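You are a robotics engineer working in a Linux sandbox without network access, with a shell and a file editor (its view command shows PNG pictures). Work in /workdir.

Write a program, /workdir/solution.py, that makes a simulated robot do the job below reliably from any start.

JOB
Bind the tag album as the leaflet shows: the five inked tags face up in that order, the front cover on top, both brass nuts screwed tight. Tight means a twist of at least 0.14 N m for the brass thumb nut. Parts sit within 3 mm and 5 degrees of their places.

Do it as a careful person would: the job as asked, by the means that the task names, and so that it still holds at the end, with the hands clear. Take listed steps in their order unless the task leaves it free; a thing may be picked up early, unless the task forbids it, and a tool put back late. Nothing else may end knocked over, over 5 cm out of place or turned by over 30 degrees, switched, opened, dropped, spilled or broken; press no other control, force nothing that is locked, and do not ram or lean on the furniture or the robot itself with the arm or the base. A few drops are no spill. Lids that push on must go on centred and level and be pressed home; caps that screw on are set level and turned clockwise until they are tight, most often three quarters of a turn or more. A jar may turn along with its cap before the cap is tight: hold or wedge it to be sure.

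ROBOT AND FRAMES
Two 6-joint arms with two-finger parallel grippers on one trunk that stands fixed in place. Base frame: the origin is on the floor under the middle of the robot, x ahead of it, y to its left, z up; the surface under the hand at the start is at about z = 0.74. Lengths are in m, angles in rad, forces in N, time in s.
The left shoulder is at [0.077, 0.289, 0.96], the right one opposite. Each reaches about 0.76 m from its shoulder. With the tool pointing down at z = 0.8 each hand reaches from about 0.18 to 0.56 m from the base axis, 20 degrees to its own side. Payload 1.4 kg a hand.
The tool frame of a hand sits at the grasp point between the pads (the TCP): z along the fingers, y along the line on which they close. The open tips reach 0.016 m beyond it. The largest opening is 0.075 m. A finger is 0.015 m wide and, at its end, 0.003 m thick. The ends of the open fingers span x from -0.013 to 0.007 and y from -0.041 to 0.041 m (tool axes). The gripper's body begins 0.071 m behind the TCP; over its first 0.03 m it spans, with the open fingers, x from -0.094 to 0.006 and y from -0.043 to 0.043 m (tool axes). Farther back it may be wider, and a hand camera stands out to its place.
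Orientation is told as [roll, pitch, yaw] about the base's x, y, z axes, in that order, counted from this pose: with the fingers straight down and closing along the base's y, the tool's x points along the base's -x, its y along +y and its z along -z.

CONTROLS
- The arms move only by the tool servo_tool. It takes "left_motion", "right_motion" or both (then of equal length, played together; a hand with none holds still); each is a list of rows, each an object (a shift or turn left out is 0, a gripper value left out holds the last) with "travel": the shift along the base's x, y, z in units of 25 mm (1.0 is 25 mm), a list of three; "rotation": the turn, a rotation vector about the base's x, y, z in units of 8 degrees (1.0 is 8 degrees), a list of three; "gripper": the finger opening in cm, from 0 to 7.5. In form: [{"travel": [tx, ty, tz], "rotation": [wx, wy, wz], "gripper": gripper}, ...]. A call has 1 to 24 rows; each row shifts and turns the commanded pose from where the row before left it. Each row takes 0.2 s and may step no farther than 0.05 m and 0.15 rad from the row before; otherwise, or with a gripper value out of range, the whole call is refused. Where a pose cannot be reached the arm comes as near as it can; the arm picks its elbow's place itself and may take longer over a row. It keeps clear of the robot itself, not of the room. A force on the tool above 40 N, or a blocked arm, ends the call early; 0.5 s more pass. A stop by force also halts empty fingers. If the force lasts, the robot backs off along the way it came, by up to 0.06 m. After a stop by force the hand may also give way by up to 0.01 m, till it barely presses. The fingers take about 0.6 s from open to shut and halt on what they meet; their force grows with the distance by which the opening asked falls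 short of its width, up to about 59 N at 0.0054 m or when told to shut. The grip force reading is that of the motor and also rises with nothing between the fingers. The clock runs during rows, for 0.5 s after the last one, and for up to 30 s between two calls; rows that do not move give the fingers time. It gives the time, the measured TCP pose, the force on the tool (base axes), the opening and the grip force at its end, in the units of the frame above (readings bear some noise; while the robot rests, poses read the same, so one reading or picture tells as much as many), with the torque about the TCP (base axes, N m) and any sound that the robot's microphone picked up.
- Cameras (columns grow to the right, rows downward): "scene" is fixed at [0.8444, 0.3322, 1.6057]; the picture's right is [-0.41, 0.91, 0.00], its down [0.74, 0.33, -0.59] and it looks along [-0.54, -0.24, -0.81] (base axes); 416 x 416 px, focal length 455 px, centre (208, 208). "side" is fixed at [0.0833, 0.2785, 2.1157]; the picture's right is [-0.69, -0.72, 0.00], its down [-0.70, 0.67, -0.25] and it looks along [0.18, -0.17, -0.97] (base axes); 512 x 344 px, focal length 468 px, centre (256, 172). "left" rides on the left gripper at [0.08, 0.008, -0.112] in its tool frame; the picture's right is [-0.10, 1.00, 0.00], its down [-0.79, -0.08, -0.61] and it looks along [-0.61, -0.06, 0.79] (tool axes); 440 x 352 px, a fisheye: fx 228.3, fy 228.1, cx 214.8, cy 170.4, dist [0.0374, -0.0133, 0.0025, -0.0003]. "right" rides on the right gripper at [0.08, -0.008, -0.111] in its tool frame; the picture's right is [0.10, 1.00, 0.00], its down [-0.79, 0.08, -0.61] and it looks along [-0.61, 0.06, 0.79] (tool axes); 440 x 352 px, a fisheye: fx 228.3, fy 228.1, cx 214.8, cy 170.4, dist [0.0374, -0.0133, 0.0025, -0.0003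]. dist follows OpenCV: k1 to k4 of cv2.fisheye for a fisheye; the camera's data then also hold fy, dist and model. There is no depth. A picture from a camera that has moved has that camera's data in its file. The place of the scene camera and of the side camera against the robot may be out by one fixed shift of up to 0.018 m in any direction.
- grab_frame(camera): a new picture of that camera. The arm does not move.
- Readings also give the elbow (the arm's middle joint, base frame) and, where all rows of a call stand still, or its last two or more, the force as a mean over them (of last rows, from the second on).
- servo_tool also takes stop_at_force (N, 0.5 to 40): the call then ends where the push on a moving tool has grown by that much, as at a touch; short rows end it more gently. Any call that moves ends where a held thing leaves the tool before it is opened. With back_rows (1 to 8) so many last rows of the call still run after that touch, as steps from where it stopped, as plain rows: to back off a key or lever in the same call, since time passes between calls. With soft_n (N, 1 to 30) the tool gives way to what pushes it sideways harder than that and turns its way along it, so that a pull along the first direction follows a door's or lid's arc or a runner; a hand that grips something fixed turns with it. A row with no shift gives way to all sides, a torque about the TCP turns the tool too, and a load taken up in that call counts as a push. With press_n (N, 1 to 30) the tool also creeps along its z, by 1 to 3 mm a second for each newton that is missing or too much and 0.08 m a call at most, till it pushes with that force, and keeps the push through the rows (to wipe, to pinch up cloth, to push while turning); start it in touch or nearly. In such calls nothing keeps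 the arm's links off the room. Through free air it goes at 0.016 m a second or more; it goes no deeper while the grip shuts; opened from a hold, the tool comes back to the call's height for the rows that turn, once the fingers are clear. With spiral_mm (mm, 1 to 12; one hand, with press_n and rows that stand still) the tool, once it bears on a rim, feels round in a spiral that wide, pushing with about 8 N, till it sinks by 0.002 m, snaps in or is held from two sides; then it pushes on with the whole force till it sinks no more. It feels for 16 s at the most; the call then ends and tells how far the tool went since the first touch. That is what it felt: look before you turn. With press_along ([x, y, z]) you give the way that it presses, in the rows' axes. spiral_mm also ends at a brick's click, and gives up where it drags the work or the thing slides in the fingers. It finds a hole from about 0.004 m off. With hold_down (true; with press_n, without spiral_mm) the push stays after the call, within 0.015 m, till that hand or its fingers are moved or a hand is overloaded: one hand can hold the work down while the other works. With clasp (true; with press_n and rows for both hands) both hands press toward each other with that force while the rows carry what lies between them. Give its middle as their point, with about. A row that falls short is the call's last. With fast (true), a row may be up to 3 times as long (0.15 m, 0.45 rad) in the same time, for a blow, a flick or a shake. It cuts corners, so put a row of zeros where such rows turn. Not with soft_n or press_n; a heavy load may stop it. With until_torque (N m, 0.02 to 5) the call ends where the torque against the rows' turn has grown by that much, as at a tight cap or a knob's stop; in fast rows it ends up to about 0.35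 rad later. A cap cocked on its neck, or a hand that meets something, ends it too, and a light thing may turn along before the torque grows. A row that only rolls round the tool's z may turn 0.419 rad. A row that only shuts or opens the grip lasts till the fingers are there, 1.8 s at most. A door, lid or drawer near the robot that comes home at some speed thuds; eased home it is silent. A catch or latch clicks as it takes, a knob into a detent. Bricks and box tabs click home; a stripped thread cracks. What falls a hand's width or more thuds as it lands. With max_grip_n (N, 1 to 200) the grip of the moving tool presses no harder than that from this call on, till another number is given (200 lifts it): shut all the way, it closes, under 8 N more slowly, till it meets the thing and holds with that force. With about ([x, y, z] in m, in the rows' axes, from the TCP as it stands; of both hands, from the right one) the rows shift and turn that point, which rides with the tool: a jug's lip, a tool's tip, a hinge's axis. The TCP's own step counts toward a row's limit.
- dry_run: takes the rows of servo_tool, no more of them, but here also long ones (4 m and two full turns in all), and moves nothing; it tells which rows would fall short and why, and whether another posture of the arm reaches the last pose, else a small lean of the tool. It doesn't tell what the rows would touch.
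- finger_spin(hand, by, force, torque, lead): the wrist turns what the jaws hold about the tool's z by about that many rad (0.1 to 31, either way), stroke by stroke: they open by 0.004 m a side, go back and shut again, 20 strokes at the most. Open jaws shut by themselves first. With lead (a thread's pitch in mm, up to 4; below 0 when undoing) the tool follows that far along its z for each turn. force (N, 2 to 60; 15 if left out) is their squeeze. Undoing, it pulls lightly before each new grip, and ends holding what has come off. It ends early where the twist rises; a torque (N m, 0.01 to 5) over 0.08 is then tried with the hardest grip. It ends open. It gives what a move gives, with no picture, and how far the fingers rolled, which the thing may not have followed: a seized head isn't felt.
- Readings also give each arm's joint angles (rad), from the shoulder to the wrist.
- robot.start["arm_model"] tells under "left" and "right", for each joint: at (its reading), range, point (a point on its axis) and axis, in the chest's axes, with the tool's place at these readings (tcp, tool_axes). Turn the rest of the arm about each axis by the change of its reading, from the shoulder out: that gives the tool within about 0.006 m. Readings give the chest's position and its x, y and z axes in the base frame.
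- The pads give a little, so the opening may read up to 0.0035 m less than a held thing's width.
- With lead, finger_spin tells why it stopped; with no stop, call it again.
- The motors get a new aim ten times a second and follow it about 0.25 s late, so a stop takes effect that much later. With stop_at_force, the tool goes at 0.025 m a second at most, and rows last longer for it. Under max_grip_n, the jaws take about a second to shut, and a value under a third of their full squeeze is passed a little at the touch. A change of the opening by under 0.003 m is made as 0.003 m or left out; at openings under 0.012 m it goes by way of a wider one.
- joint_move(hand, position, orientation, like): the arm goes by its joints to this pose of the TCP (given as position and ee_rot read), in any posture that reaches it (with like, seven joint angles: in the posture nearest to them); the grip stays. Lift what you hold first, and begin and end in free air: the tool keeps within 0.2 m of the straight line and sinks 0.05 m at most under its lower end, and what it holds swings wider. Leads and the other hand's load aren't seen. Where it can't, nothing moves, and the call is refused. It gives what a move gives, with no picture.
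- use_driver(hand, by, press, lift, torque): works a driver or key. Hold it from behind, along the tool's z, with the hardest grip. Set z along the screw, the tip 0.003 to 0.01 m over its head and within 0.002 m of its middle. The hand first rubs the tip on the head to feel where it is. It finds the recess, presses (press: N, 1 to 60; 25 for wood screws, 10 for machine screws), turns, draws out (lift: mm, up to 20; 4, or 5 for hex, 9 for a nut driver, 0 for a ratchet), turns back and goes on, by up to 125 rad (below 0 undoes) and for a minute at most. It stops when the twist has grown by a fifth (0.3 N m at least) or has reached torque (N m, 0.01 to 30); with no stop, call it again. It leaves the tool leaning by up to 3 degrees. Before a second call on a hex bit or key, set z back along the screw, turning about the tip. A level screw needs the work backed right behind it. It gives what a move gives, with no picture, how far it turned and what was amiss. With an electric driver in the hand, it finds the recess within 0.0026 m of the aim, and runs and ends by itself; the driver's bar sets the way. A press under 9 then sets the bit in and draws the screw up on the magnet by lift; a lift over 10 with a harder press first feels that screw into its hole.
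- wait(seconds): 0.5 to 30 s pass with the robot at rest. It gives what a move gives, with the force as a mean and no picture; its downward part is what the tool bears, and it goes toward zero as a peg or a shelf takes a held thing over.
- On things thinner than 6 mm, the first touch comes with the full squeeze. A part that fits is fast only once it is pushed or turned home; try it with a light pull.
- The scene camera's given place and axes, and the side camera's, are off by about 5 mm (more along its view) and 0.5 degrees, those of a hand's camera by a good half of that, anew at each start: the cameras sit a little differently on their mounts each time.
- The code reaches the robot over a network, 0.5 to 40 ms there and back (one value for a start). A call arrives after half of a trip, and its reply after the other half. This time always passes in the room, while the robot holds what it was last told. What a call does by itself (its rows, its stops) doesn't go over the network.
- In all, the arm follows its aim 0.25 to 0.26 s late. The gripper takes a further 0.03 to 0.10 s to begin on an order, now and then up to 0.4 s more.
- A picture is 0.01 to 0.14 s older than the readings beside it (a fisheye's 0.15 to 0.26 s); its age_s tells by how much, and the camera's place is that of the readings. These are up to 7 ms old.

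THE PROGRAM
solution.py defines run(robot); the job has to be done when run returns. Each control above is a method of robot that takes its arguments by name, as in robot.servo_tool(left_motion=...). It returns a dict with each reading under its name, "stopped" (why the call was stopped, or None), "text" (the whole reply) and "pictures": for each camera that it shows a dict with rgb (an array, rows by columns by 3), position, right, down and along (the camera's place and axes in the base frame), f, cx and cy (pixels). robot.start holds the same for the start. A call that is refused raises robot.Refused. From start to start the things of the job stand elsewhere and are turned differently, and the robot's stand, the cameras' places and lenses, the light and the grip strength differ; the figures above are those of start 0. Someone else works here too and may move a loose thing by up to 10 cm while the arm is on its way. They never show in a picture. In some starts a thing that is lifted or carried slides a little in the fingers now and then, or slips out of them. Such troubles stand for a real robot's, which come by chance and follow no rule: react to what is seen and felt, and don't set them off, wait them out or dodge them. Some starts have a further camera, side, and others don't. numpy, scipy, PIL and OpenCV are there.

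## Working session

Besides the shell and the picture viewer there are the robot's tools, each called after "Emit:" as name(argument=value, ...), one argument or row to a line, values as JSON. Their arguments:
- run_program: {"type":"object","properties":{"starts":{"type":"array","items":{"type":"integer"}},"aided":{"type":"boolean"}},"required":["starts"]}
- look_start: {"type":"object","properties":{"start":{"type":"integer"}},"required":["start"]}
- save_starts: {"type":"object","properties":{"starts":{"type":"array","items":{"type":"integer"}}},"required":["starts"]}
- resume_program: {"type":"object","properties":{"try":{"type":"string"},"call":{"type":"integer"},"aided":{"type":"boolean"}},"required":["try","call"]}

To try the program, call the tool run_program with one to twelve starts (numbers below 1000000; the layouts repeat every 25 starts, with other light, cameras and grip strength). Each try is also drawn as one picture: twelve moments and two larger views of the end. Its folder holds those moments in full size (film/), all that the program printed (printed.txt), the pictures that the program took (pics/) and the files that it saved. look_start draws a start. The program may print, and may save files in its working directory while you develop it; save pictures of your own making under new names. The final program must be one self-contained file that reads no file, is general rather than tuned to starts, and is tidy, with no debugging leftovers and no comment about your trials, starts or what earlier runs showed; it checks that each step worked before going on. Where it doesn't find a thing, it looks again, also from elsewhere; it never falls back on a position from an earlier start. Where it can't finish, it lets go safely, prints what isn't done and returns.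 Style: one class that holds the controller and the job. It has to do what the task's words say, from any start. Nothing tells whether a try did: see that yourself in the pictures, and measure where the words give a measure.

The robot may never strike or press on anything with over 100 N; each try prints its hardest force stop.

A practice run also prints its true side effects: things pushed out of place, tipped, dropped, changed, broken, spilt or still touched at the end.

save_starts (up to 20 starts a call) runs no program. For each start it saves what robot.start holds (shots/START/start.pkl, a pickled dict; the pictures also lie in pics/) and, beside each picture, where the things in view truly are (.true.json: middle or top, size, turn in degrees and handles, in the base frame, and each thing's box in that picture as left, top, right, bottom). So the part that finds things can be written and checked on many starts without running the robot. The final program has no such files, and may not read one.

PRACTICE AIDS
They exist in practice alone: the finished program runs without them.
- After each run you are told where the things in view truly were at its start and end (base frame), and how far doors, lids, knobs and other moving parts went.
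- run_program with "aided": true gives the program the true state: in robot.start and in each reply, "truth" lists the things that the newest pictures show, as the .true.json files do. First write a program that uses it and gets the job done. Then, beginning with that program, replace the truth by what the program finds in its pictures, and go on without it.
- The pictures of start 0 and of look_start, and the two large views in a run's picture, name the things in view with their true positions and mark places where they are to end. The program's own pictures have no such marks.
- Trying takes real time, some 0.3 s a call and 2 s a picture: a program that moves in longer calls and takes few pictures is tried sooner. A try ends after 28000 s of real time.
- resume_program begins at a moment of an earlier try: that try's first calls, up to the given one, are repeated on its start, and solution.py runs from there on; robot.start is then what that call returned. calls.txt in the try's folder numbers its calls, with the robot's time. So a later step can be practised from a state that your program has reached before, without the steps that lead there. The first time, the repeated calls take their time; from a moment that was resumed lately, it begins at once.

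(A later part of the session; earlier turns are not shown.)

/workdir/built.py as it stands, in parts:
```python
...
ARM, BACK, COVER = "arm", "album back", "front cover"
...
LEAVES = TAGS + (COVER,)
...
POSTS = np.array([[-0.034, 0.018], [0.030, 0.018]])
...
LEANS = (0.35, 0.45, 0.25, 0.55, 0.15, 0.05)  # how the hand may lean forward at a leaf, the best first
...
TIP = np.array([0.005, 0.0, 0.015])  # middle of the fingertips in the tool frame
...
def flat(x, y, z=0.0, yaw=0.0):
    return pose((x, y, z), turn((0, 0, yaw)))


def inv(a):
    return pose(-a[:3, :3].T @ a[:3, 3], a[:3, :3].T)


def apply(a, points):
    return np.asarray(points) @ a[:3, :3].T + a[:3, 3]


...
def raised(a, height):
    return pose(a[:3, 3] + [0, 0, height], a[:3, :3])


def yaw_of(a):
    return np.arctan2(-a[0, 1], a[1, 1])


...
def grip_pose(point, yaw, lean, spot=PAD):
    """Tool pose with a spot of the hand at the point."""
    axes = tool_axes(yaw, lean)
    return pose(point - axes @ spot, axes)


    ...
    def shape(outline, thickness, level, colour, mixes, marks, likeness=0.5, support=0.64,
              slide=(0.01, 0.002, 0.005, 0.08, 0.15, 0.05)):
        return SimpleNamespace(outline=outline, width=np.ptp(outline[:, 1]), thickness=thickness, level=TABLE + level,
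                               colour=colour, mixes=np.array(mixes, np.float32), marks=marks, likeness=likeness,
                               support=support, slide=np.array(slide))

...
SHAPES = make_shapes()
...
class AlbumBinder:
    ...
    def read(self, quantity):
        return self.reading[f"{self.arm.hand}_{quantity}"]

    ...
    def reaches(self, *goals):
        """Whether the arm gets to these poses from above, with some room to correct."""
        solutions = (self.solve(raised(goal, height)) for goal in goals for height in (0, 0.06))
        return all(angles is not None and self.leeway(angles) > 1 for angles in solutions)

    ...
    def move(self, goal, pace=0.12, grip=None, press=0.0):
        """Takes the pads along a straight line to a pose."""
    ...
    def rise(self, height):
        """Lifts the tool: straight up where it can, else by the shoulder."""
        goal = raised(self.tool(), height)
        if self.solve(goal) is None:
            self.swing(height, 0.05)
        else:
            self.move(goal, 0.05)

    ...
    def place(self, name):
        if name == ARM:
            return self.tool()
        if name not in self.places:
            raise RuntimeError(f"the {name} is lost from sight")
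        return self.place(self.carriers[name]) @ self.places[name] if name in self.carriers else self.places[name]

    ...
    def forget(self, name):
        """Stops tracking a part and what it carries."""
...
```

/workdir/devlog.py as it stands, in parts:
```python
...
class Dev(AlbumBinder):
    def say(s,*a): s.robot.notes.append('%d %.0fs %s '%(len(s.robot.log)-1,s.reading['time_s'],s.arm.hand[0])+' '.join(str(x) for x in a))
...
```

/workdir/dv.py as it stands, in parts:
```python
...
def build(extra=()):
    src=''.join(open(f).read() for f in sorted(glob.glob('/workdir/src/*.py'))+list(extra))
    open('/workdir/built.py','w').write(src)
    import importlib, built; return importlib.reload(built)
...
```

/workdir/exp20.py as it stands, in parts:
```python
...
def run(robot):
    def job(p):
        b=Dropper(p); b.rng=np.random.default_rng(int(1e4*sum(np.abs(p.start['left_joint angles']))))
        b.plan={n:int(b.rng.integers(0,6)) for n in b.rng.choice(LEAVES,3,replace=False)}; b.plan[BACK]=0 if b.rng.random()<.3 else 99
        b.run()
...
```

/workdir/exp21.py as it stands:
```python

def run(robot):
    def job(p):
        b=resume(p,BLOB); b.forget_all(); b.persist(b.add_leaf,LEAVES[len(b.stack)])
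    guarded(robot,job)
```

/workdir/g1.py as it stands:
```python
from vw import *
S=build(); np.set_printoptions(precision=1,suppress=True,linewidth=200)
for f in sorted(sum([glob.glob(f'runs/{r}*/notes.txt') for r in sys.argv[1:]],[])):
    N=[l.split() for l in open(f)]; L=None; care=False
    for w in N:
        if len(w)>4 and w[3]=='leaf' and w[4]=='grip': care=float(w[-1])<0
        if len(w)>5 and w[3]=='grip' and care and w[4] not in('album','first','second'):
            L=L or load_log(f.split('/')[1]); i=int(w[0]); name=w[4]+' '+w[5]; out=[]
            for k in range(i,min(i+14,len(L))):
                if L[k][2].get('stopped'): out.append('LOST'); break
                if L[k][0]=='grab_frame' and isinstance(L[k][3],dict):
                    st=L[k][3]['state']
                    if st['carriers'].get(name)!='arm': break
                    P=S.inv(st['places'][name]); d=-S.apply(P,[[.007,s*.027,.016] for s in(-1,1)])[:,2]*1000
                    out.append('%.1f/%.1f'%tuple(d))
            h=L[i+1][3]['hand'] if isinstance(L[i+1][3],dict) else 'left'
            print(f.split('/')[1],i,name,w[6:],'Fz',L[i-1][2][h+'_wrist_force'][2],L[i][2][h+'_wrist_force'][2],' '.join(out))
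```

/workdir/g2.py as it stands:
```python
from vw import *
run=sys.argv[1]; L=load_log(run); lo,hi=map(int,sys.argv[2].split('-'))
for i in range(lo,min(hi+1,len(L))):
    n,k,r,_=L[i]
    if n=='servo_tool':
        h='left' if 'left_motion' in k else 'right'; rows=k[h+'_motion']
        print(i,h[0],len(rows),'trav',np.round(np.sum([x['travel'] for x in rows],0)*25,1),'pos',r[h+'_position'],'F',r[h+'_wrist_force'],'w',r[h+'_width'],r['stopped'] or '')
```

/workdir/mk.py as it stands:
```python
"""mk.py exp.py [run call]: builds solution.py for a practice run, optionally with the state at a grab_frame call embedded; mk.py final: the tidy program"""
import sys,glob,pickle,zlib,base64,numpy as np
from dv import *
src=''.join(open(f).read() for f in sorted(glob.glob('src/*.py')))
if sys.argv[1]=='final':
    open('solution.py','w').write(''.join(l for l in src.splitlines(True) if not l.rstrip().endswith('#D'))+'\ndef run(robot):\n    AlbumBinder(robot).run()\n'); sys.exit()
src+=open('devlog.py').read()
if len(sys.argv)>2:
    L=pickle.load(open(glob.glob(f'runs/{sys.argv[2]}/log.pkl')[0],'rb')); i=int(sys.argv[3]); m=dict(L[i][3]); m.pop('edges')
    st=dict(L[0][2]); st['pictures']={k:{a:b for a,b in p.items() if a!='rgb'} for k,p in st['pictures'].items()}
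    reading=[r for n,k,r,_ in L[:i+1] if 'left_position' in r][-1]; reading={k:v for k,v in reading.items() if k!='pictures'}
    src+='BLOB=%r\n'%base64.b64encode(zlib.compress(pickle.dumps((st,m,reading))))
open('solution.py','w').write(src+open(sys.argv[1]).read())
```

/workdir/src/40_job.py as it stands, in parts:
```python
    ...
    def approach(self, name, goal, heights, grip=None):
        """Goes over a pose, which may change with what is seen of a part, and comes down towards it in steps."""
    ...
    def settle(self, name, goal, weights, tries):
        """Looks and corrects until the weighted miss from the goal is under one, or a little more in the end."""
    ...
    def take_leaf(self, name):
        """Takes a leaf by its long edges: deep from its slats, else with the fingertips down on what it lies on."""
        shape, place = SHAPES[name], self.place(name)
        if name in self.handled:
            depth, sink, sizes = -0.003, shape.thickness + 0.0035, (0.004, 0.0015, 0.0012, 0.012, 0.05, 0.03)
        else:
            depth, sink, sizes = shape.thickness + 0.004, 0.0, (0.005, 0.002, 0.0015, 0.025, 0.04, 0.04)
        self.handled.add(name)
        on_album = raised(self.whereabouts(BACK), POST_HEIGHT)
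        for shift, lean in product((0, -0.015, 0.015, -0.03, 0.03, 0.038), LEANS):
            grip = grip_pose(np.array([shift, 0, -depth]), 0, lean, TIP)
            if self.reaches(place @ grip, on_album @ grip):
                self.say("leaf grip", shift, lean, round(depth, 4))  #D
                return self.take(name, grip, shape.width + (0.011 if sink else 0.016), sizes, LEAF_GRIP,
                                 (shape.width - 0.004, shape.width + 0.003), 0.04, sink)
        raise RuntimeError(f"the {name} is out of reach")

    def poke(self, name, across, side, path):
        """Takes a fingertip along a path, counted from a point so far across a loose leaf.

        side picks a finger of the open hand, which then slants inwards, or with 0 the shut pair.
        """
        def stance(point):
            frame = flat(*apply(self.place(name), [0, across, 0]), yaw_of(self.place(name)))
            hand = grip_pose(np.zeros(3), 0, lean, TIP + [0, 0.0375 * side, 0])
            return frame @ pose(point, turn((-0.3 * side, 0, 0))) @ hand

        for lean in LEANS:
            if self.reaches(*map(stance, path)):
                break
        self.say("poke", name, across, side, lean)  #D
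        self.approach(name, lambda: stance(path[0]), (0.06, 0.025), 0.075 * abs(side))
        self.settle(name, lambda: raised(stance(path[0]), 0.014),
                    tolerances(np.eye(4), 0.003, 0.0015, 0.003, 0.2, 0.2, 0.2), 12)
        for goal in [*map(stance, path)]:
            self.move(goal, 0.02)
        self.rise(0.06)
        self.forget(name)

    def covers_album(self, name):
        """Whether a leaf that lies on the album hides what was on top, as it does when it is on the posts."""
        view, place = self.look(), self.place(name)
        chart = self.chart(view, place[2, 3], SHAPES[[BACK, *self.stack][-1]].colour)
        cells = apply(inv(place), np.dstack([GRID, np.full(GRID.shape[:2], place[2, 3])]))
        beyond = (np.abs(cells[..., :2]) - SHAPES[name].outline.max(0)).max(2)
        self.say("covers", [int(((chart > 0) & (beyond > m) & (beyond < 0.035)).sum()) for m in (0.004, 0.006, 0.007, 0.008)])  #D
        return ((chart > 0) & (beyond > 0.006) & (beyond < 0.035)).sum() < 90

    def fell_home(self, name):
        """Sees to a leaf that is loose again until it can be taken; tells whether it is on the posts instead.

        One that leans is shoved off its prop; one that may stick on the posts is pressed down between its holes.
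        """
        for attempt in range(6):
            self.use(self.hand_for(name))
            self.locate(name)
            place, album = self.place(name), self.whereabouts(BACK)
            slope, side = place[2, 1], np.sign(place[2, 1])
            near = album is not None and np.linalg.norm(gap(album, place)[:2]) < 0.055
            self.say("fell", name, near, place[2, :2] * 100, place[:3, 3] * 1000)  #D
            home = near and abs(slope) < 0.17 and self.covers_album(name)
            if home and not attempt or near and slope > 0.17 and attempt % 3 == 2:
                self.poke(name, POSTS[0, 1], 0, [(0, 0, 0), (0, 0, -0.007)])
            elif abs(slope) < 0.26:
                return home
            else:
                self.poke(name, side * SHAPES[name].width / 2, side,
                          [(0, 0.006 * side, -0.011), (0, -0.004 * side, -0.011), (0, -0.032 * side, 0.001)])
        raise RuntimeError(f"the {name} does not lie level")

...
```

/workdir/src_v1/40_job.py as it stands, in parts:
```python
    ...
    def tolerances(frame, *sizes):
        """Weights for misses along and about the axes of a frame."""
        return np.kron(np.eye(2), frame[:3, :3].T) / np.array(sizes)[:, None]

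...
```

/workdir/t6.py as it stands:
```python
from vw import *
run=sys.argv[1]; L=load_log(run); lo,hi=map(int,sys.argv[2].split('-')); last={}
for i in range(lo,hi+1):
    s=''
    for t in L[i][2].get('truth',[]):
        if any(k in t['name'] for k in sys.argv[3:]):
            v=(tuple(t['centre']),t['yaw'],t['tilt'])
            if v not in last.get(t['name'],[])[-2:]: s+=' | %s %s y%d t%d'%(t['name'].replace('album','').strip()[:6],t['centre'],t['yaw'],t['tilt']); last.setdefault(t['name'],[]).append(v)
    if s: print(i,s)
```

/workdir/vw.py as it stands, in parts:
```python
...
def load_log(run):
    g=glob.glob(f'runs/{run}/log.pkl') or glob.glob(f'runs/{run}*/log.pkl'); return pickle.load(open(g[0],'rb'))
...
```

```bash
cd /workdir && export OMP_NUM_THREADS=1 && grep -v " try \|signs\|refit" runs/033_start6/notes.txt | head -40 | cut -c1-130; python t6.py 033_start6 1-30 blue back | cut -c1-130; python g2.py 033_start6 1-20
```

```text
0 168s r == add_leaf blue tag
2 170s r fell blue tag True [-0.5 47.1] [336.2 -39.8 759.3]
2 170s r poke blue tag 0.027 1.0 0.35
7 175s r settle 0 3.96 [ -4.    3.8  -8.2  -3.  -12.4  -1.1]
9 177s r settle 1 1.09 [ -2.1  -1.2  -0.  -29.4 -31.    6.4]
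11 179s r settle 2 0.25 [ -0.3   0.   -0.1 -27.  -33.1  20.6]
17 192s r fell blue tag False [-3.3 -5.8] [333.1 -62.6 750.9]
20 196s r leaf grip 0 0.35 -0.003
26 203s r settle 0 3.18 [ 3.3  1.   3.6  3.3 -9.5  3.5]
28 204s r settle 1 2.79 [ 3.   0.9  3.1  1.6 -7.3  3.3]
30 206s r settle 2 1.81 [ 2.2  0.8  1.9  2.7 -9.6  0.2]
32 208s r settle 3 1.21 [-2.4 -1.4 -0.5  1.3  5.8  1.2]
34 209s r settle 4 1.45 [  0.5   1.9  -0.3   7.2 -12.6   5.2]
36 211s r settle 5 0.84 [  0.3   1.1  -0.2   3.  -12.4   3.6]
38 214s r grip blue tag 0.053 15.2
43 ! servo_tool stopped in row 11 (right hand): the held thing left the tool; the commanded pose is now the measured one []
43 222s r MISHAP the right arm stopped early (stopped in row 11 (right hand): the held thing left the tool; the commanded pose is 
49 235s l fell blue tag False [-1.8 -0.1] [329.6  71.  747.3]
54 244s l leaf grip 0 0.35 -0.003
60 252s l settle 0 1.58 [ 2.5 -1.   0.2 -6.7  1.1  3.6]
62 254s l settle 1 0.86 [-0.4  0.7 -0.  -0.6 14.3  3.2]
64 258s l grip blue tag 0.053 14.5
70 ! servo_tool stopped in row 5 (left hand): the held thing left the tool; the commanded pose is now the measured one []
70 265s l MISHAP the left arm stopped early (stopped in row 5 (left hand): the held thing left the tool; the commanded pose is now
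76 279s r fell blue tag True [-1.2 49.2] [337.6 -35.3 763.1]
76 279s r poke blue tag 0.027 1.0 0.35
81 285s r settle 0 3.85 [ -1.6   4.9  -5.9   4.3 -18.7  -0.9]
83 286s r settle 1 0.68 [  0.5   0.7   1.3 -16.5 -39.5  -0.3]
89 300s r fell blue tag True [-4.  43.1] [338.3 -44.9 759. ]
89 300s r poke blue tag 0.027 1.0 0.35
94 306s r settle 0 3.21 [  1.    2.6  -8.1   0.9 -12.6   1.3]
96 308s r settle 1 0.67 [  0.6   0.7   1.2  -3.9 -17.4   2.4]
102 321s r fell blue tag True [-1.5 36.4] [336.1 -47.8 755.4]
102 321s r poke blue tag 0.018 0 0.35
107 327s r settle 0 4.21 [  1.    5.1  -7.2  -2.5 -19.3 -14.7]
109 329s r settle 1 0.22 [ -0.2   0.1   0.1 -25.9 -23.7 -11.9]
114 339s r fell blue tag True [-1.1 34.8] [337.9 -51.6 756.3]
114 339s r poke blue tag 0.027 1.0 0.35
119 345s r settle 0 3.09 [-2.   2.9 -7.   3.3 -1.3 -5.3]
121 347s r settle 1 0.97 [ -1.4  -0.9   1.8 -16.5 -14.9  -6.1]
1  | back [0.375, -0.036, 0.755] y-92 t0 | blue   [0.37, -0.034, 0.762] y-92 t34
13  | blue   [0.37, -0.036, 0.762] y-92 t33
14  | back [0.375, -0.039, 0.755] y-92 t0 | blue   [0.371, -0.053, 0.747] y-94 t0
1 r 8 trav [-33.8 -17.3  16.4] pos [0.362, -0.0506, 0.8524] F [-0.6, -0.5, -1.1] w 0.075 
3 r 14 trav [ 6.8 -4.9 -2.8] pos [0.3683, -0.0573, 0.8463] F [1.0, 1.3, 0.3] w 0.075 
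5 r 6 trav [  6.4  -0.2 -33.5] pos [0.3773, -0.056, 0.8147] F [-1.3, -1.5, -0.6] w 0.075 
8 r 7 trav [-2.5  3.6 -9.2] pos [0.3754, -0.0498, 0.8068] F [-0.1, -0.2, 0.1] w 0.075 
10 r 5 trav [-0.4 -0.1  0.5] pos [0.3734, -0.0509, 0.8071] F [-0.6, 0.5, -0.2] w 0.075 
12 r 9 trav [  0.6   1.2 -14.5] pos [0.3736, -0.0505, 0.7916] F [0.2, 0.1, -0.6] w 0.075 
13 r 8 trav [ 0.4 -9.8  0.3] pos [0.3723, -0.06, 0.7906] F [-0.6, -0.2, -0.5] w 0.075 
14 r 12 trav [  1.1 -28.1  13.7] pos [0.3741, -0.0886, 0.8056] F [1.2, 1.8, -0.5] w 0.075 
15 r 11 trav [-2.8 -2.3 63.4] pos [0.3732, -0.0904, 0.8717] F [-0.7, -0.3, 0.4] w 0.075 
16 r 13 trav [ -8.9  36.8 -12.1] pos [0.3633, -0.0539, 0.8567] F [0.2, 0.6, -0.8] w 0.075 
18 r 6 trav [ -3.4 -20.3 -11.1] pos [0.3598, -0.0736, 0.8478] F [0.1, -0.5, 0.8] w 0.075 
```

```bash
cd /workdir && export OMP_NUM_THREADS=1 && grep -v " try \|signs\|refit\|settle" runs/033_start6/notes.txt | tail -n +18 | cut -c1-130; python t6.py 033_start6 36-187 blue back | cut -c1-130; python g1.py 033; python g2.py 033_start6 36-43;  python g2.py 033_start6 62-70
```

```text
102 321s r fell blue tag True [-1.5 36.4] [336.1 -47.8 755.4]
102 321s r poke blue tag 0.018 0 0.35
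114 339s r fell blue tag True [-1.1 34.8] [337.9 -51.6 756.3]
114 339s r poke blue tag 0.027 1.0 0.35
127 360s r fell blue tag True [-1.4 30.9] [334.4 -62.4 752.9]
127 360s r poke blue tag 0.027 1.0 0.35
140 381s r fell blue tag False [  0.2 -14.1] [323.3 -84.  747.1]
143 384s r leaf grip 0 0.35 -0.003
153 397s r grip blue tag 0.0533 15.0
177 427s r lower 0 [2.5 2.8 7.  2.5 1.7 6.9] 0.0 0 [0.3, 0.6, -1.0]
179 429s r lower 1 [ 0.6  0.2 -2.2  0.5 -1.3 -4.5] 0.8 0 [-1.9, -2.0, 3.4]
181 431s r lower 2 [ 0.4  0.3 -6.2  0.4 -1.2 -8. ] 0.4 0 [-1.3, -1.4, 1.9]
183 432s r lower 3 [ -0.7  -0.  -16.6  -0.7  -1.6 -18.7] 1.0 0 [-0.6, -0.1, 1.3]
187 437s r seated blue tag 0.96 [ -0.7  -0.9  -1.2 -35.2  54.  -19.4]
36  | back [0.375, -0.039, 0.755] y-92 t0 | blue   [0.371, -0.053, 0.747] y-94 t0
38  | blue   [0.371, -0.054, 0.747] y-94 t0
40  | blue   [0.371, -0.054, 0.79] y-94 t0
42  | blue   [0.371, -0.054, 0.81] y-94 t0
43  | blue   [0.331, 0.064, 0.741] y-56 t0
64  | blue   [0.33, 0.065, 0.741] y-56 t0
66  | blue   [0.328, 0.067, 0.777] y-56 t0
68  | blue   [0.37, -0.037, 0.809] y-92 t1
70  | blue   [0.372, -0.036, 0.762] y-92 t34
85  | blue   [0.374, -0.039, 0.761] y-93 t31
86  | back [0.376, -0.04, 0.755] y-92 t0 | blue   [0.372, -0.056, 0.77] y-93 t59
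87  | blue   [0.373, -0.045, 0.76] y-92 t29
98  | blue   [0.374, -0.046, 0.761] y-93 t30
99  | back [0.376, -0.042, 0.755] y-93 t0 | blue   [0.373, -0.061, 0.771] y-95 t66
100  | blue   [0.374, -0.045, 0.761] y-95 t31
110  | blue   [0.375, -0.045, 0.761] y-95 t29
111  | blue   [0.375, -0.044, 0.761] y-96 t29
112  | blue   [0.375, -0.044, 0.761] y-96 t31
123  | blue   [0.375, -0.045, 0.761] y-96 t31
124  | back [0.376, -0.046, 0.755] y-93 t0 | blue   [0.373, -0.064, 0.771] y-98 t64
125  | blue   [0.375, -0.047, 0.76] y-98 t29
136  | blue   [0.369, -0.054, 0.747] y-111 t0
153  | blue   [0.369, -0.054, 0.747] y-109 t1
155  | back [0.376, -0.045, 0.755] y-94 t0 | blue   [0.367, -0.056, 0.788] y-109 t1
157  | blue   [0.365, -0.057, 0.813] y-109 t1
158  | blue   [0.326, 0.086, 0.802] y-53 t9
160  | blue   [0.356, 0.086, 0.833] y-56 t10
162  | blue   [0.28, 0.168, 0.834] y-43 t9
164  | blue   [0.33, 0.012, 0.84] y-65 t10
166  | blue   [0.386, -0.06, 0.823] y-92 t7
168  | blue   [0.379, -0.051, 0.778] y-94 t5
170  | back [0.376, -0.043, 0.755] y-94 t0 | blue   [0.378, -0.046, 0.77] y-93 t4
172  | blue   [0.375, -0.04, 0.781] y-93 t4
174  | blue   [0.377, -0.042, 0.78] y-93 t4
176  | blue   [0.377, -0.042, 0.78] y-94 t4
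178  | blue   [0.375, -0.044, 0.77] y-94 t3
180  | back [0.374, -0.045, 0.755] y-94 t0 | blue   [0.374, -0.045, 0.766] y-94 t3
182  | back [0.373, -0.045, 0.755] y-94 t0 | blue   [0.373, -0.045, 0.753] y-94 t2
184  | blue   [0.373, -0.045, 0.747] y-94 t0
033_start6 38 blue tag ['0.053', '15.2'] Fz 2.4 3.7 2.7/2.8 2.6/2.5 LOST
033_start6 64 blue tag ['0.053', '14.5'] Fz 4.9 5.5 2.5/2.3 2.3/2.1 2.1/2.0 LOST
033_start6 153 blue tag ['0.0533', '15.0'] Fz 3.1 3.0 3.6/3.5 3.6/2.9 3.7/2.9 3.5/2.8 3.5/2.9 3.4/2.7
37 r 6 trav [ -8.2  -5.9 -17. ] pos [0.3717, -0.0674, 0.7608] F [0.0, -0.1, 2.4] w 0.065 
38 r 3 trav [0. 0. 0.] pos [0.3721, -0.0661, 0.7604] F [-1.0, -0.7, 3.7] w 0.053 
40 r 9 trav [ 5.7  5.3 56.2] pos [0.3725, -0.0665, 0.804] F [-0.1, 0.9, -0.1] w 0.053 
42 r 6 trav [ 0.4 -0.7 18.8] pos [0.3724, -0.0663, 0.8239] F [0.2, 1.2, -0.5] w 0.053 
43 r 12 trav [-34.  120.  -13.2] pos [0.3374, 0.0548, 0.8104] F [0.0, -0.5, -0.7] w 0.0307 stopped in row 11 (right hand): the held thing left the tool; the commanded pose is now the measured one
63 l 6 trav [ -6.6   5.7 -15.7] pos [0.3295, 0.0563, 0.7598] F [-0.2, 0.7, 4.9] w 0.065 
64 l 3 trav [0. 0. 0.] pos [0.3292, 0.0561, 0.7598] F [-0.8, 1.2, 5.5] w 0.053 
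66 l 9 trav [ 4.5 -4.9 52.1] pos [0.3276, 0.0581, 0.7964] F [0.9, 0.1, -1.5] w 0.053 
68 l 12 trav [  38.8 -103.3   32.1] pos [0.3673, -0.0458, 0.8304] F [-0.6, -0.9, -0.4] w 0.053 
70 l 5 trav [  4.8  -0.7 -22.1] pos [0.3718, -0.0448, 0.8067] F [0.7, -0.5, 0.7] w 0.041 stopped in row 5 (left hand): the held thing left the tool; the commanded pose is now the measured one
```

```bash
cd /workdir && export OMP_NUM_THREADS=1 && cat > g3.py <<'E'
from vw import *
S=build(); np.set_printoptions(precision=1,suppress=True,linewidth=200)
for f in sorted(sum([glob.glob(f'runs/{r}*/notes.txt') for r in sys.argv[1:]],[])):
    N=[l.split() for l in open(f)]; L=load_log(f.split('/')[1]); res=[]
    low=[int(w[0]) for w in N if len(w)>4 and w[3]=='lower']
    for w in N:
        if len(w)>5 and w[3]=='grip' and w[4] not in('album','first','second'):
            i=int(w[0]); name=w[4]+' '+w[5]; out=[]; end=min([k for k in low if k>i]+[len(L)]); lost=''
            for k in range(i+2,end):
                if L[k][2].get('stopped'): lost='LOST'; break
                if L[k][0]=='grab_frame' and isinstance(L[k][3],dict):
                    st=L[k][3]['state']
                    if st['carriers'].get(name)!='arm': break
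                    P=S.inv(st['places'][name]); out.append(np.r_[S.apply(P,[.007,0,.016])[[0,2]]*1000,np.degrees(np.arcsin(P[0,2]))])
            if len(out)>1 or lost:
                o=np.array(out or [np.zeros(3)]); d=o[-1]-o[0]; res.append('%s %.0f:%+.1f,%+.1f,%+.0f°%s'%(w[4][0],-o[0,1],d[0],d[1],d[2],lost))
    print(f.split('/')[1],' | '.join(res))
E
python g3.py 031 029
```

```text
029_start26 b 8:-0.2,+0.3,-0° | g 7:-0.0,+0.0,-0° | y 9:-0.0,-0.1,-0° | o 7:-0.1,+0.0,+0° | p 8:-0.2,+0.1,-0° | f 12:+0.0,-0.0,-0°
029_start27 b 7:+0.0,+0.2,+0° | g 8:-0.0,+3.8,-2° | y 8:-0.0,-0.2,-0° | o 9:+0.0,-0.1,-0° | p 7:-0.1,+4.0,-3° | f 9:+0.1,-0.0,-0°
029_start28 b 7:-0.1,+0.2,+0° | g 7:-0.1,+0.0,-0° | y 8:-0.0,-0.1,+0° | o 9:-0.0,-0.0,+0° | p 8:-0.4,+0.4,-0° | f 11:+0.1,-0.0,-0°
029_start29 b 8:-0.4,+0.5,-0° | g 7:-0.4,+6.8,-2° | y 8:-0.4,+0.0,-0° | o 7:-0.4,+0.2,-0° | p 8:+0.0,+0.0,+0° | f 11:-0.0,-0.0,+0°
029_start31 b 8:-0.1,+0.3,-0° | g 8:-0.2,+0.1,-0° | y 8:-0.1,-0.2,+0° | o 8:+0.1,-0.1,-0° | p 7:-0.1,+0.0,+0° | f 11:+0.1,-0.0,+0°
029_start32 b 7:-0.2,+0.3,+0° | g 8:-0.1,+0.0,-0° | y 8:+0.2,-0.3,+0° | o 9:-0.2,+0.1,+0° | p 8:-0.1,+0.2,+0° | f 11:+0.1,-0.1,-0°
029_start35 b 7:-0.3,+0.4,-0° | g 8:-0.2,+0.1,-0° | y 8:-0.1,-0.0,+0° | o 7:-0.3,+0.0,+0° | p 8:-0.2,+0.2,+0° | f 11:+0.1,-0.0,+0°
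029_start36 b 9:-0.2,+0.3,+0° | g 7:-0.1,+2.5,-1° | y 9:+0.0,-0.1,-0° | o 9:-0.1,+3.4,-2° | p 8:+0.1,-0.0,+0° | f 10:+0.1,-0.1,+0°
029_start41 b 6:+0.5,-0.3,+0° | g 9:+0.2,-0.2,+0° | y 8:+0.3,-0.5,+0° | o 6:+0.1,-0.0,+0° | p 7:-0.1,+0.2,+0° | f 10:+0.1,-0.1,-0°
029_start42 b 8:-0.1,+0.3,+0° | g 7:-0.2,+4.2,-3° | y 9:-0.0,-0.1,+0° | o 7:-0.1,+0.0,+0° | p 9:-0.1,+0.1,+0° | f 11:+0.1,-0.1,-0°
029_start43 b 7:-0.1,+0.2,-0° | g 9:-0.1,+0.1,-0° | y 8:+0.1,+6.6,-4° | o 8:-0.1,-0.0,+0° | p 8:-0.1,+0.1,+0° | f 10:+0.0,-0.0,-0°
029_start44 b 8:-0.0,+0.2,+0° | g 7:-0.1,+0.2,+0° | y 9:+0.0,-0.1,+0° | o 9:+0.1,-0.1,+0° | p 8:-0.2,+0.2,+0° | f 10:+0.1,-0.1,-0°
031_start0 b 8:-0.6,+0.7,-0°
031_start1 b 9:-0.2,+0.4,+0° | g 7:-0.0,+0.2,-0° | y 9:-0.0,-0.0,+0° | y 3:-0.2,+0.2,-0° | o 10:-0.1,+0.0,+0° | p 8:-0.3,+0.3,-0° | f 11:+0.0,-0.0,-0°
031_start10 b 7:-0.0,+0.2,+0° | b 2:-0.2,+0.1,-0° | g 9:-0.1,+0.1,+0° | y 7:-0.1,-0.1,-0° | o 9:-0.2,+0.1,+0° | o 2:+0.1,-0.0,+0° | p 9:-0.1,+0.1,+0° | f 10:+0.0,-0.1,+0°
031_start2 b 9:-0.0,+0.2,+0° | b 3:-0.0,+0.0,+0° | g 9:-0.1,-0.0,-0° | g 2:+0.1,-0.0,-0° | y 8:+0.2,-0.2,+0° | o 9:+0.1,-0.1,+0° | p 9:-0.1,+0.1,+0° | f 10:+0.0,+0.0,-0°
031_start4 b 2:+0.2,-0.2,+0°LOST
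031_start6 b 9:+0.0,+0.3,-0° | b 3:-0.0,+0.1,-0° | g 8:-0.1,+0.1,-0° | y 3:-0.1,+0.1,-0° | o 8:-0.1,+0.1,+0° | o -0:+0.0,+0.0,+0°LOST | o 3:+0.1,-0.1,+0° | p 7:-0.1,+0.0,+0° | f 10:+0.0,-0.0,-0°
031_start7 b 9:-0.2,+0.4,-0°
031_start8 b 7:+0.0,+0.2,+0° | b 2:-0.2,+0.1,-0° | g 7:-0.3,+0.2,-0° | g 8:-0.2,+0.1,-0° | y 8:-0.4,+2.5,-3° | y 3:-0.1,+0.3,-0°LOST | y 2:-0.4,+0.4,-0° | o 8:-0.1,-0.1,+0° | p 8:-0.3,+0.4,-0° | f 10:+0.1,-0.1,-0°
```

```bash
cd /workdir && export OMP_NUM_THREADS=1 && python - <<'E'
s=open('src/40_job.py').read()
a=s.index('    def poke(self'); b=s.index('    def covers_album(self')
s=s[:a]+'''    def poke(self, name, across, start, end):
        """Takes the shut fingertips down to one point and on to another, counted from so far across a loose leaf."""
        def stance(point):
            frame = flat(*apply(self.place(name), [0, across, 0]), yaw_of(self.place(name)))
            return frame @ grip_pose(np.array(point), 0, lean, TIP)

        lean = 0.0
        for lean in LEANS:
            if self.reaches(stance(start), stance(end)):
                break
        self.say("poke", name, across, lean)  #D
        self.approach(name, lambda: stance(start), (0.06, 0.025), 0.0)
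        self.settle(name, lambda: raised(stance(start), 0.014),
                    tolerances(np.eye(4), 0.003, 0.0015, 0.003, 0.2, 0.2, 0.2), 12)
        for goal in (stance(start), stance(end)):
            self.move(goal, 0.02)
        self.rise(0.06)
        self.forget(name)

'''.replace("        lean = 0.0\n","")+s[b:]
s=s.replace("self.poke(name, POSTS[0, 1], 0, [(0, 0, 0), (0, 0, -0.007)])","self.poke(name, POSTS[0, 1], (0, 0, 0), (0, 0, -0.007))")
s=s.replace('''                self.poke(name, side * SHAPES[name].width / 2, side,
                          [(0, 0.006 * side, -0.011), (0, -0.004 * side, -0.011), (0, -0.032 * side, 0.001)])
''','''                self.poke(name, side * SHAPES[name].width / 2, (0, 0.012 * side, -0.009), (0, -0.018 * side, -0.011))
''')
s=s.replace("depth, sink, sizes = shape.thickness + 0.004, 0.0,","depth, sink, sizes = shape.thickness + 0.005, 0.0,")
open('src/40_job.py','w').write(s)
e=open('exp20.py').read()
e=e.replace("int(b.rng.integers(0,6)) for n in b.rng.choice(LEAVES,3,replace=False)","int(b.rng.integers(1,7)) for n in b.rng.choice(LEAVES,4,replace=False)").replace("b.plan[BACK]=0 if b.rng.random()<.3 else 99","b.plan[BACK]=99")
open('exp22.py','w').write(e)
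E
python mk.py exp21.py 033_start6 76; grep -n "" runs/033_start6/calls.txt | sed -n '1,3p;165,170p'
```

```text
1:1 4.6 s servo_tool
2:2 8.3 s servo_tool
3:3 11.2 s servo_tool
165:165 274.1 s servo_tool
166:166 279.1 s servo_tool
167:167 279.1 s grab_frame
168:168 282.9 s servo_tool
169:169 282.9 s grab_frame
170:170 284.7 s servo_tool
```

Emit:
resume_program(
  try="033_start6",
  call=167,
  aided=true,
)

```text
start 6: the program ran to its end; ended at 547 s after 193 calls; force stops 0; side effects: none; picture: runs/034_start6/film.png
truly, at the start (base frame, m): album back middle [0.321, 0.014, 0.755], turned 68.0 degrees; blue album tag middle [0.31, 0.25, 0.757], turned -90.0 degrees; green album tag middle [0.448, 0.249, 0.757], turned -90.0 degrees; yellow album tag middle [0.31, 0.164, 0.757], turned -90.0 degrees; orange album tag middle [0.311, 0.336, 0.757], turned -90.0 degrees; pink album tag middle [0.335, -0.189, 0.757], turned -89.0 degrees; album front cover middle [0.336, -0.275, 0.758], turned -89.0 degrees; brass thumb nut middle [0.447, -0.193, 0.754], turned 91.0 degrees; brass thumb nut middle [0.448, -0.263, 0.754], turned 91.0 degrees; album tag board middle [0.372, 0.25, 0.748], turned -90.0 degrees; album cover board middle [0.398, -0.274, 0.748], turned -89.0 degrees; album leaflet middle [0.664, 0.106, 0.873], turned -77.0 degrees
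truly, at the end (base frame, m): album back middle [0.401, -0.014, 0.755], turned -96.0 degrees; blue album tag middle [0.402, -0.014, 0.747], turned -96.0 degrees; green album tag middle [0.448, 0.249, 0.757], turned -90.0 degrees; yellow album tag middle [0.31, 0.164, 0.757], turned -90.0 degrees; orange album tag middle [0.311, 0.336, 0.757], turned -90.0 degrees; pink album tag middle [0.352, -0.199, 0.759], turned -64.0 degrees; album front cover middle [0.336, -0.275, 0.758], turned -89.0 degrees; brass thumb nut middle [0.447, -0.193, 0.754], turned 91.0 degrees; brass thumb nut middle [0.448, -0.263, 0.754], turned 91.0 degrees; album cover board middle [0.398, -0.274, 0.748], turned -89.0 degrees; album tag board middle [0.372, 0.25, 0.748], turned -90.0 degrees; album leaflet middle [0.664, 0.106, 0.873], turned -77.0 degrees
Mishap: the blue tag is no longer where it was.
Mishap: the right arm stopped early (stopped in row 20 (right hand): the arm was blocked (forearm on something outside); the commanded pose is now the measured one).
Mishap: the album back is not where it was.
Mishap: the right arm stopped early (stopped in row 6 (right hand): the held thing left the tool; the commanded pose is now the measured one).
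calls 194 pictures 84 cpu 16
```

```bash
cd /workdir && export OMP_NUM_THREADS=1 && grep -v " try \|signs\|refit\|settle" runs/034_start6/notes.txt | head -40 | cut -c1-130; python t6.py 034_start6 1-30 blue back | cut -c1-130; python mk.py exp21.py 031_start7 81
```

```text
0 279s r == add_leaf blue tag
12 301s r lost right board 8 19
12 301s r MISHAP the blue tag is no longer where it was
24 320s r lost right board 3 13
38 342s r calibrate [-0.  -0.   0.1] 0.15
39 ! servo_tool stopped in row 20 (right hand): the arm was blocked (forearm on something outside); the commanded pose is now the 
39 346s r MISHAP the right arm stopped early (stopped in row 20 (right hand): the arm was blocked (forearm on something outside); 
43 350s r fell blue tag False [-4.2  1.3] [ 292.6 -470.9  753.5]
47 358s r shift 1 0.15 -2.220446049250313e-16 [-0.  0.]
60 371s r grip album back 0.0034 50.0
76 389s r leaf grip 0 0.35 -0.003
88 403s r grip blue tag 0.053 15.0
99 416s r lost album back 0 8
99 416s r MISHAP the album back is not where it was
109 439s r fell blue tag False [-2.5 -1.6] [ 289.4 -476.7  753.6]
111 444s r lost right board 0 19
119 458s r leaf grip 0 0.35 -0.003
129 471s r grip blue tag 0.0532 14.9
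137 ! servo_tool stopped in row 6 (right hand): the held thing left the tool; the commanded pose is now the measured one []
137 481s r MISHAP the right arm stopped early (stopped in row 6 (right hand): the held thing left the tool; the commanded pose is 
141 486s r fell blue tag False [ -1.7 -40.8] [ 354.2 -147.2  759.3]
141 486s r poke blue tag -0.027 0.35
153 504s r fell blue tag False [ -1.9 -11.1] [ 360.9 -126.3  757.3]
158 512s r leaf grip 0 0.35 -0.003
170 526s r grip blue tag 0.0532 15.4
181 536s r lower 0 [1.2 1.3 4.7 1.2 1.1 5.5] 0.0 0 [-0.8, -0.7, -0.2]
183 538s r lower 1 [-0.3 -0.5 -1.1 -0.3 -0.8 -1.8] 0.5 0 [-2.9, -2.5, 2.4]
185 539s r lower 2 [-0.5 -0.6 -5.  -0.5 -0.9 -5.9] 0.5 0 [-1.4, -1.3, 0.3]
187 541s r lower 3 [  0.2   0.4 -13.3   0.1   0.3 -14.2] 0.7 0 [0.5, 0.1, 1.7]
189 543s r lower 4 [ -0.2  -0.  -16.1  -0.2  -0.1 -17.1] 1.3 0 [0.3, -0.1, 1.0]
193 547s r seated blue tag 0.96 [ -0.1  -0.1  -0.2 -13.6  23.2  -4.6]
1  | back [0.375, -0.039, 0.755] y-92 t0 | blue   [0.3, -0.528, 0.741] y-129 t0
```

Emit:
resume_program(
  try="031_start7",
  call=81,
  aided=true,
)

```text
start 7: the program ran to its end; ended at 284 s after 123 calls; force stops 0; side effects: none; picture: runs/035_start7/film.png
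truly, at the start (base frame, m): album back middle [0.495, -0.047, 0.755], turned 106.0 degrees; blue album tag middle [0.509, 0.211, 0.757], turned -89.0 degrees; green album tag middle [0.647, 0.213, 0.757], turned -89.0 degrees; yellow album tag middle [0.51, 0.125, 0.757], turned -89.0 degrees; orange album tag middle [0.507, 0.297, 0.757], turned -89.0 degrees; pink album tag middle [0.523, -0.247, 0.757], turned -87.0 degrees; album front cover middle [0.526, -0.333, 0.758], turned -87.0 degrees; brass thumb nut middle [0.635, -0.248, 0.754], turned 93.0 degrees; brass thumb nut middle [0.638, -0.318, 0.754], turned 93.0 degrees; album cover board middle [0.588, -0.33, 0.748], turned -87.0 degrees
truly, at the end (base frame, m): album back middle [0.426, -0.078, 0.755], turned -94.0 degrees; blue album tag middle [0.426, -0.079, 0.747], turned -94.0 degrees; green album tag middle [0.647, 0.213, 0.757], turned -89.0 degrees; yellow album tag middle [0.51, 0.125, 0.757], turned -89.0 degrees; orange album tag middle [0.507, 0.297, 0.757], turned -89.0 degrees; pink album tag middle [0.523, -0.247, 0.757], turned -87.0 degrees; album front cover middle [0.526, -0.333, 0.758], turned -87.0 degrees; brass thumb nut middle [0.635, -0.248, 0.754], turned 93.0 degrees; brass thumb nut middle [0.638, -0.318, 0.754], turned 93.0 degrees; album cover board middle [0.588, -0.33, 0.748], turned -87.0 degrees; album tag board middle [0.571, 0.212, 0.748], turned -89.0 degrees; album leaflet middle [0.847, -0.064, 0.873], turned -91.0 degrees
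Mishap: the right arm stopped early (stopped in row 7 (right hand): the held thing left the tool; the commanded pose is now the measured one).
calls 124 pictures 56 cpu 6
```

```bash
cd /workdir && export OMP_NUM_THREADS=1 && grep -v " try \|signs\|refit\|settle" runs/035_start7/notes.txt | head -40 | cut -c1-130; python t6.py 035_start7 1-30 blue back | cut -c1-130
```

```text
0 154s r == add_leaf blue tag
2 155s r fell blue tag True [ -1.6 -62. ] [432.1 -62.9 760.7]
2 155s r poke blue tag -0.027 0.35
14 173s r fell blue tag True [ -1.8 -10.1] [433.  -56.1 755.8]
15 173s r covers [935, 873, 841, 808]
18 176s r leaf grip 0 0.35 -0.003
26 187s r grip blue tag 0.0531 16.2
50 210s r lower 0 [2.1 1.8 5.8 2.1 1.4 6.1] 0.0 0 [-0.4, -1.3, -0.6]
52 212s r lower 1 [-1.7 -0.8 -4.3 -1.7 -1.1 -3.3] 1.2 0 [-4.0, -2.3, 3.1]
54 213s r lower 2 [-1.9 -1.  -3.9 -1.9 -1.3 -2.9] 1.2 1 [-2.5, -0.5, 3.3]
56 214s r lower 3 [-2.  -1.  -3.8 -2.  -1.3 -2.8] 1.2 2 [-1.4, -0.6, 4.8]
58 216s r lower 4 [-1.9 -0.9 -4.  -1.9 -1.1 -3. ] 1.4 3 [-1.9, -1.4, 5.5]
60 217s r lower 5 [-1.9 -0.9 -3.9 -1.9 -1.2 -2.9] 1.9 4 [-2.3, 0.1, 6.6]
73 229s r lower 0 [2.6 1.4 6.9 2.6 1.3 7.9] 0.0 0 [-0.6, 0.4, -0.7]
75 231s r lower 1 [-0.7 -0.8 -4.8 -0.7 -1.  -4. ] 0.7 0 [-2.6, -0.6, 2.8]
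77 233s r lower 2 [-0.8 -0.8 -4.6 -0.8 -1.1 -3.8] 0.8 1 [-0.8, 0.0, 8.4]
79 235s r lower 3 [-0.7 -0.7 -4.7 -0.7 -1.  -3.9] 1.2 2 [-1.0, -0.8, 8.2]
80 ! servo_tool stopped in row 7 (right hand): the held thing left the tool; the commanded pose is now the measured one []
80 237s r MISHAP the right arm stopped early (stopped in row 7 (right hand): the held thing left the tool; the commanded pose is n
85 244s r fell blue tag True [-1.1 -0.2] [413.1 -86.3 752.7]
86 244s r covers [331, 263, 248, 207]
89 248s r leaf grip 0 0.35 -0.003
97 258s r grip blue tag 0.0531 15.4
113 275s r lower 0 [2.9 2.2 7.7 2.9 1.5 8.3] 0.0 0 [0.0, 0.2, 0.2]
115 277s r lower 1 [-0.9 -0.4 -3.2 -0.9 -0.8 -3.9] 0.4 0 [-0.7, -1.6, 2.5]
117 278s r lower 2 [-1.  -0.5 -3.9 -1.  -0.8 -4.6] 0.4 1 [-1.3, -1.3, 1.7]
119 280s r lower 3 [ -0.9  -3.2 -18.2  -0.9  -2.9 -19.4] 0.7 0 [-0.2, 0.3, 2.5]
123 284s r seated blue tag 0.96 [-1.3 -0.2  0.8  4.1  4.7  3. ]
1  | back [0.429, -0.085, 0.755] y-91 t0 | blue   [0.439, -0.047, 0.757] y-91 t38
11  | blue   [0.439, -0.038, 0.745] y-91 t8
26  | blue   [0.439, -0.037, 0.745] y-91 t7
28  | blue   [0.439, -0.037, 0.783] y-91 t7
30  | blue   [0.439, -0.036, 0.798] y-91 t7
```

```bash
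cd /workdir && export OMP_NUM_THREADS=1 && python t6.py 035_start7 44-123 blue back | cut -c1-130; python vw.py 035_start7 40-56,73-75,113-117 -s 1.2 -c 4 -b 60,0,380,260;  python g2.py 034_start6 34-43
```

```text
44  | back [0.429, -0.085, 0.755] y-91 t0 | blue   [0.428, -0.086, 0.782] y-91 t1
45  | blue   [0.43, -0.085, 0.782] y-91 t1
47  | blue   [0.429, -0.086, 0.782] y-91 t1
49  | blue   [0.429, -0.085, 0.782] y-92 t1
51  | blue   [0.425, -0.088, 0.772] y-92 t0
59  | blue   [0.425, -0.088, 0.772] y-92 t1
61  | blue   [0.425, -0.088, 0.788] y-92 t1
62  | blue   [0.428, -0.086, 0.78] y-91 t1
64  | blue   [0.429, -0.086, 0.781] y-92 t1
66  | blue   [0.431, -0.085, 0.781] y-91 t1
68  | blue   [0.428, -0.086, 0.782] y-91 t0
70  | blue   [0.429, -0.086, 0.782] y-91 t1
72  | blue   [0.43, -0.085, 0.783] y-92 t1
74  | blue   [0.426, -0.088, 0.772] y-92 t0
76  | back [0.43, -0.085, 0.755] y-91 t0 | blue   [0.427, -0.088, 0.772] y-92 t0
78  | blue   [0.427, -0.087, 0.771] y-92 t1
80  | back [0.43, -0.084, 0.755] y-92 t0 | blue   [0.427, -0.093, 0.762] y-92 t37
81  | back [0.431, -0.075, 0.755] y-93 t0 | blue   [0.428, -0.092, 0.747] y-92 t0
97  | blue   [0.428, -0.091, 0.748] y-92 t2
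99  | blue   [0.426, -0.092, 0.785] y-92 t2
101  | blue   [0.423, -0.094, 0.808] y-92 t2
102  | blue   [0.381, -0.004, 0.81] y-64 t14
104  | blue   [0.431, -0.076, 0.811] y-93 t1
106  | blue   [0.43, -0.073, 0.789] y-93 t1
108  | blue   [0.435, -0.074, 0.78] y-93 t1
110  | blue   [0.434, -0.074, 0.779] y-93 t1
112  | blue   [0.434, -0.073, 0.779] y-94 t1
114  | back [0.43, -0.076, 0.755] y-93 t0 | blue   [0.43, -0.076, 0.767] y-94 t1
116  | blue   [0.429, -0.077, 0.766] y-94 t1
118  | back [0.426, -0.078, 0.755] y-94 t0 | blue   [0.426, -0.079, 0.752] y-94 t1
120  | blue   [0.426, -0.079, 0.747] y-94 t0
35 r 15 trav [107.8  94.3 -46.8] pos [0.4692, -0.1249, 0.8793] F [-0.7, 0.5, 0.2] w 0.075 
37 r 11 trav [-108.4   51.    36. ] pos [0.3633, -0.0736, 0.9169] F [-1.5, -0.9, -0.7] w 0.075 
39 r 24 trav [ -96.7 -467.7  -65.3] pos [0.2727, -0.5251, 0.8529] F [0.2, -0.5, 0.2] w 0.075 stopped in row 20 (right hand): the arm was blocked (forearm on something outside); the commanded pose is now the measured one
40 r 3 trav [0. 0. 0.] pos [0.2728, -0.525, 0.853] F [1.0, 0.0, 0.0] w 0.075 
42 r 6 trav [25.2  6.5 -6.2] pos [0.2947, -0.5158, 0.8401] F [0.6, 0.1, -1.4] w 0.075 
```

View /workdir/v/a.png

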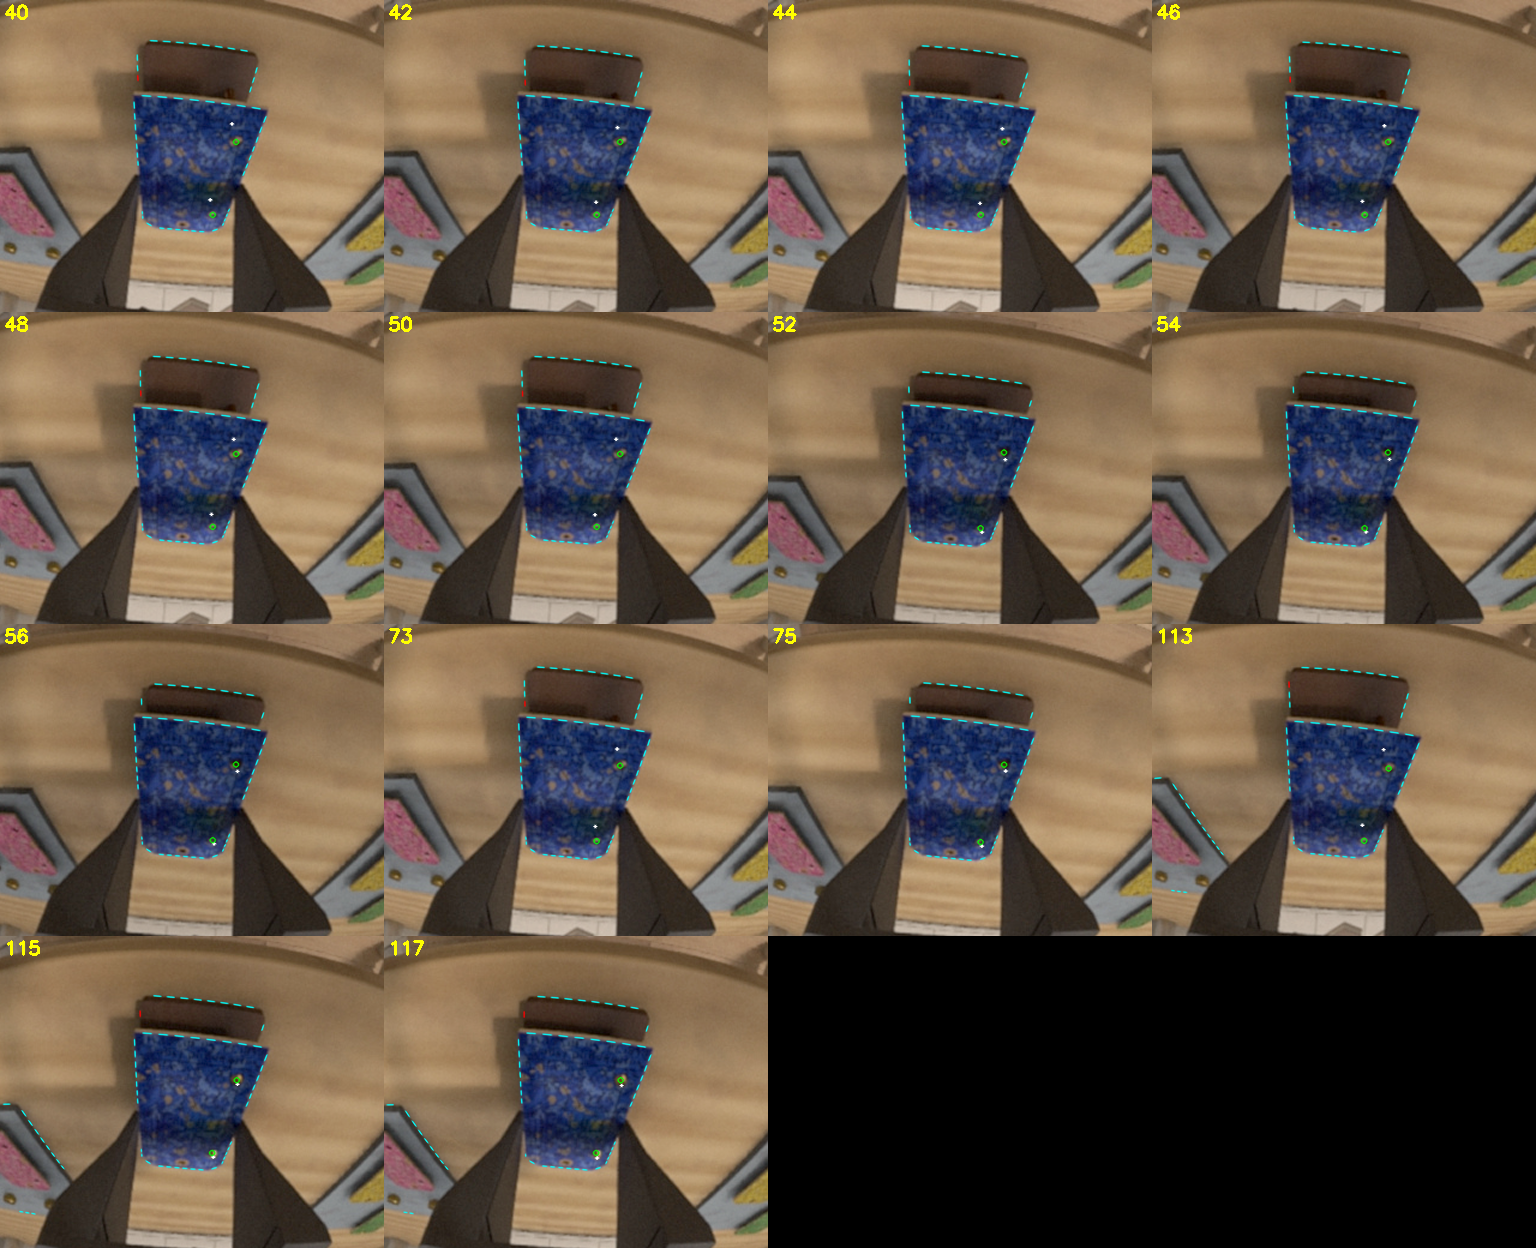

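```bash
cd /workdir && export OMP_NUM_THREADS=1 && cat > l3.py <<'E'
import glob,sys,re,collections,numpy as np
C=collections.Counter()
for f in sorted(sum([glob.glob(f'runs/{r}_*/notes.txt') for r in sys.argv[1:]],[])):
    cur=None; seq=[]
    for l in open(f):
        w=l.split()
        if len(w)<4: continue
        if w[3]=='==': cur=w[5] if w[4]=='add_leaf' else None; seq=[]
        if w[3]=='lower' and cur:
            if w[4]=='0': seq=[]
            h=np.array(re.search(r'\[(.*?)\]',l).group(1).split(),float).reshape(2,3)[:,2].mean()
            seq.append((round(h,1),int(l.split(']')[1].split()[1])))
        if w[3]=='seated' and seq:
            m=max(s for h,s in seq); C[m]+=1
            if m>=3: print(f.split('/')[1],cur,[float(h) for h,s in seq])
print(C)
E
python l3.py 026 028 029 030 031
```

```text
026_start48 green [6.5, -1.4, -1.7, -1.9, -2.3, -15.3]
026_start56 green [5.6, -2.4, -2.4, -2.4, -2.6, -14.6]
026_start56 yellow [5.8, -1.2, -1.2, -1.7, -1.7, -13.2]
026_start58 green [4.4, -1.8, -1.8, -2.2, -2.8, -15.0]
028_start32 yellow [6.8, -0.8, -0.9, -1.3, -1.8, -13.6]
028_start35 green [6.8, -1.4, -1.2, -1.8, -2.2, -16.8]
028_start41 green [6.2, -1.2, -1.3, -1.8, -2.4, -14.1]
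028_start41 yellow [6.9, 0.3, -0.1, -10.8, -10.9, -11.1, -11.2, -11.0]
029_start29 green [6.4, -1.5, -1.8, -2.0, -3.0, -17.5]
029_start41 orange [6.6, -2.1, -2.6, -3.0, -3.7, -16.8]
031_start6 blue [5.4, -1.5, -4.6, -14.8, -16.4, -16.5, -16.4, -16.8]
Counter({0: 112, 1: 100, 2: 18, 3: 9, 4: 2})
```

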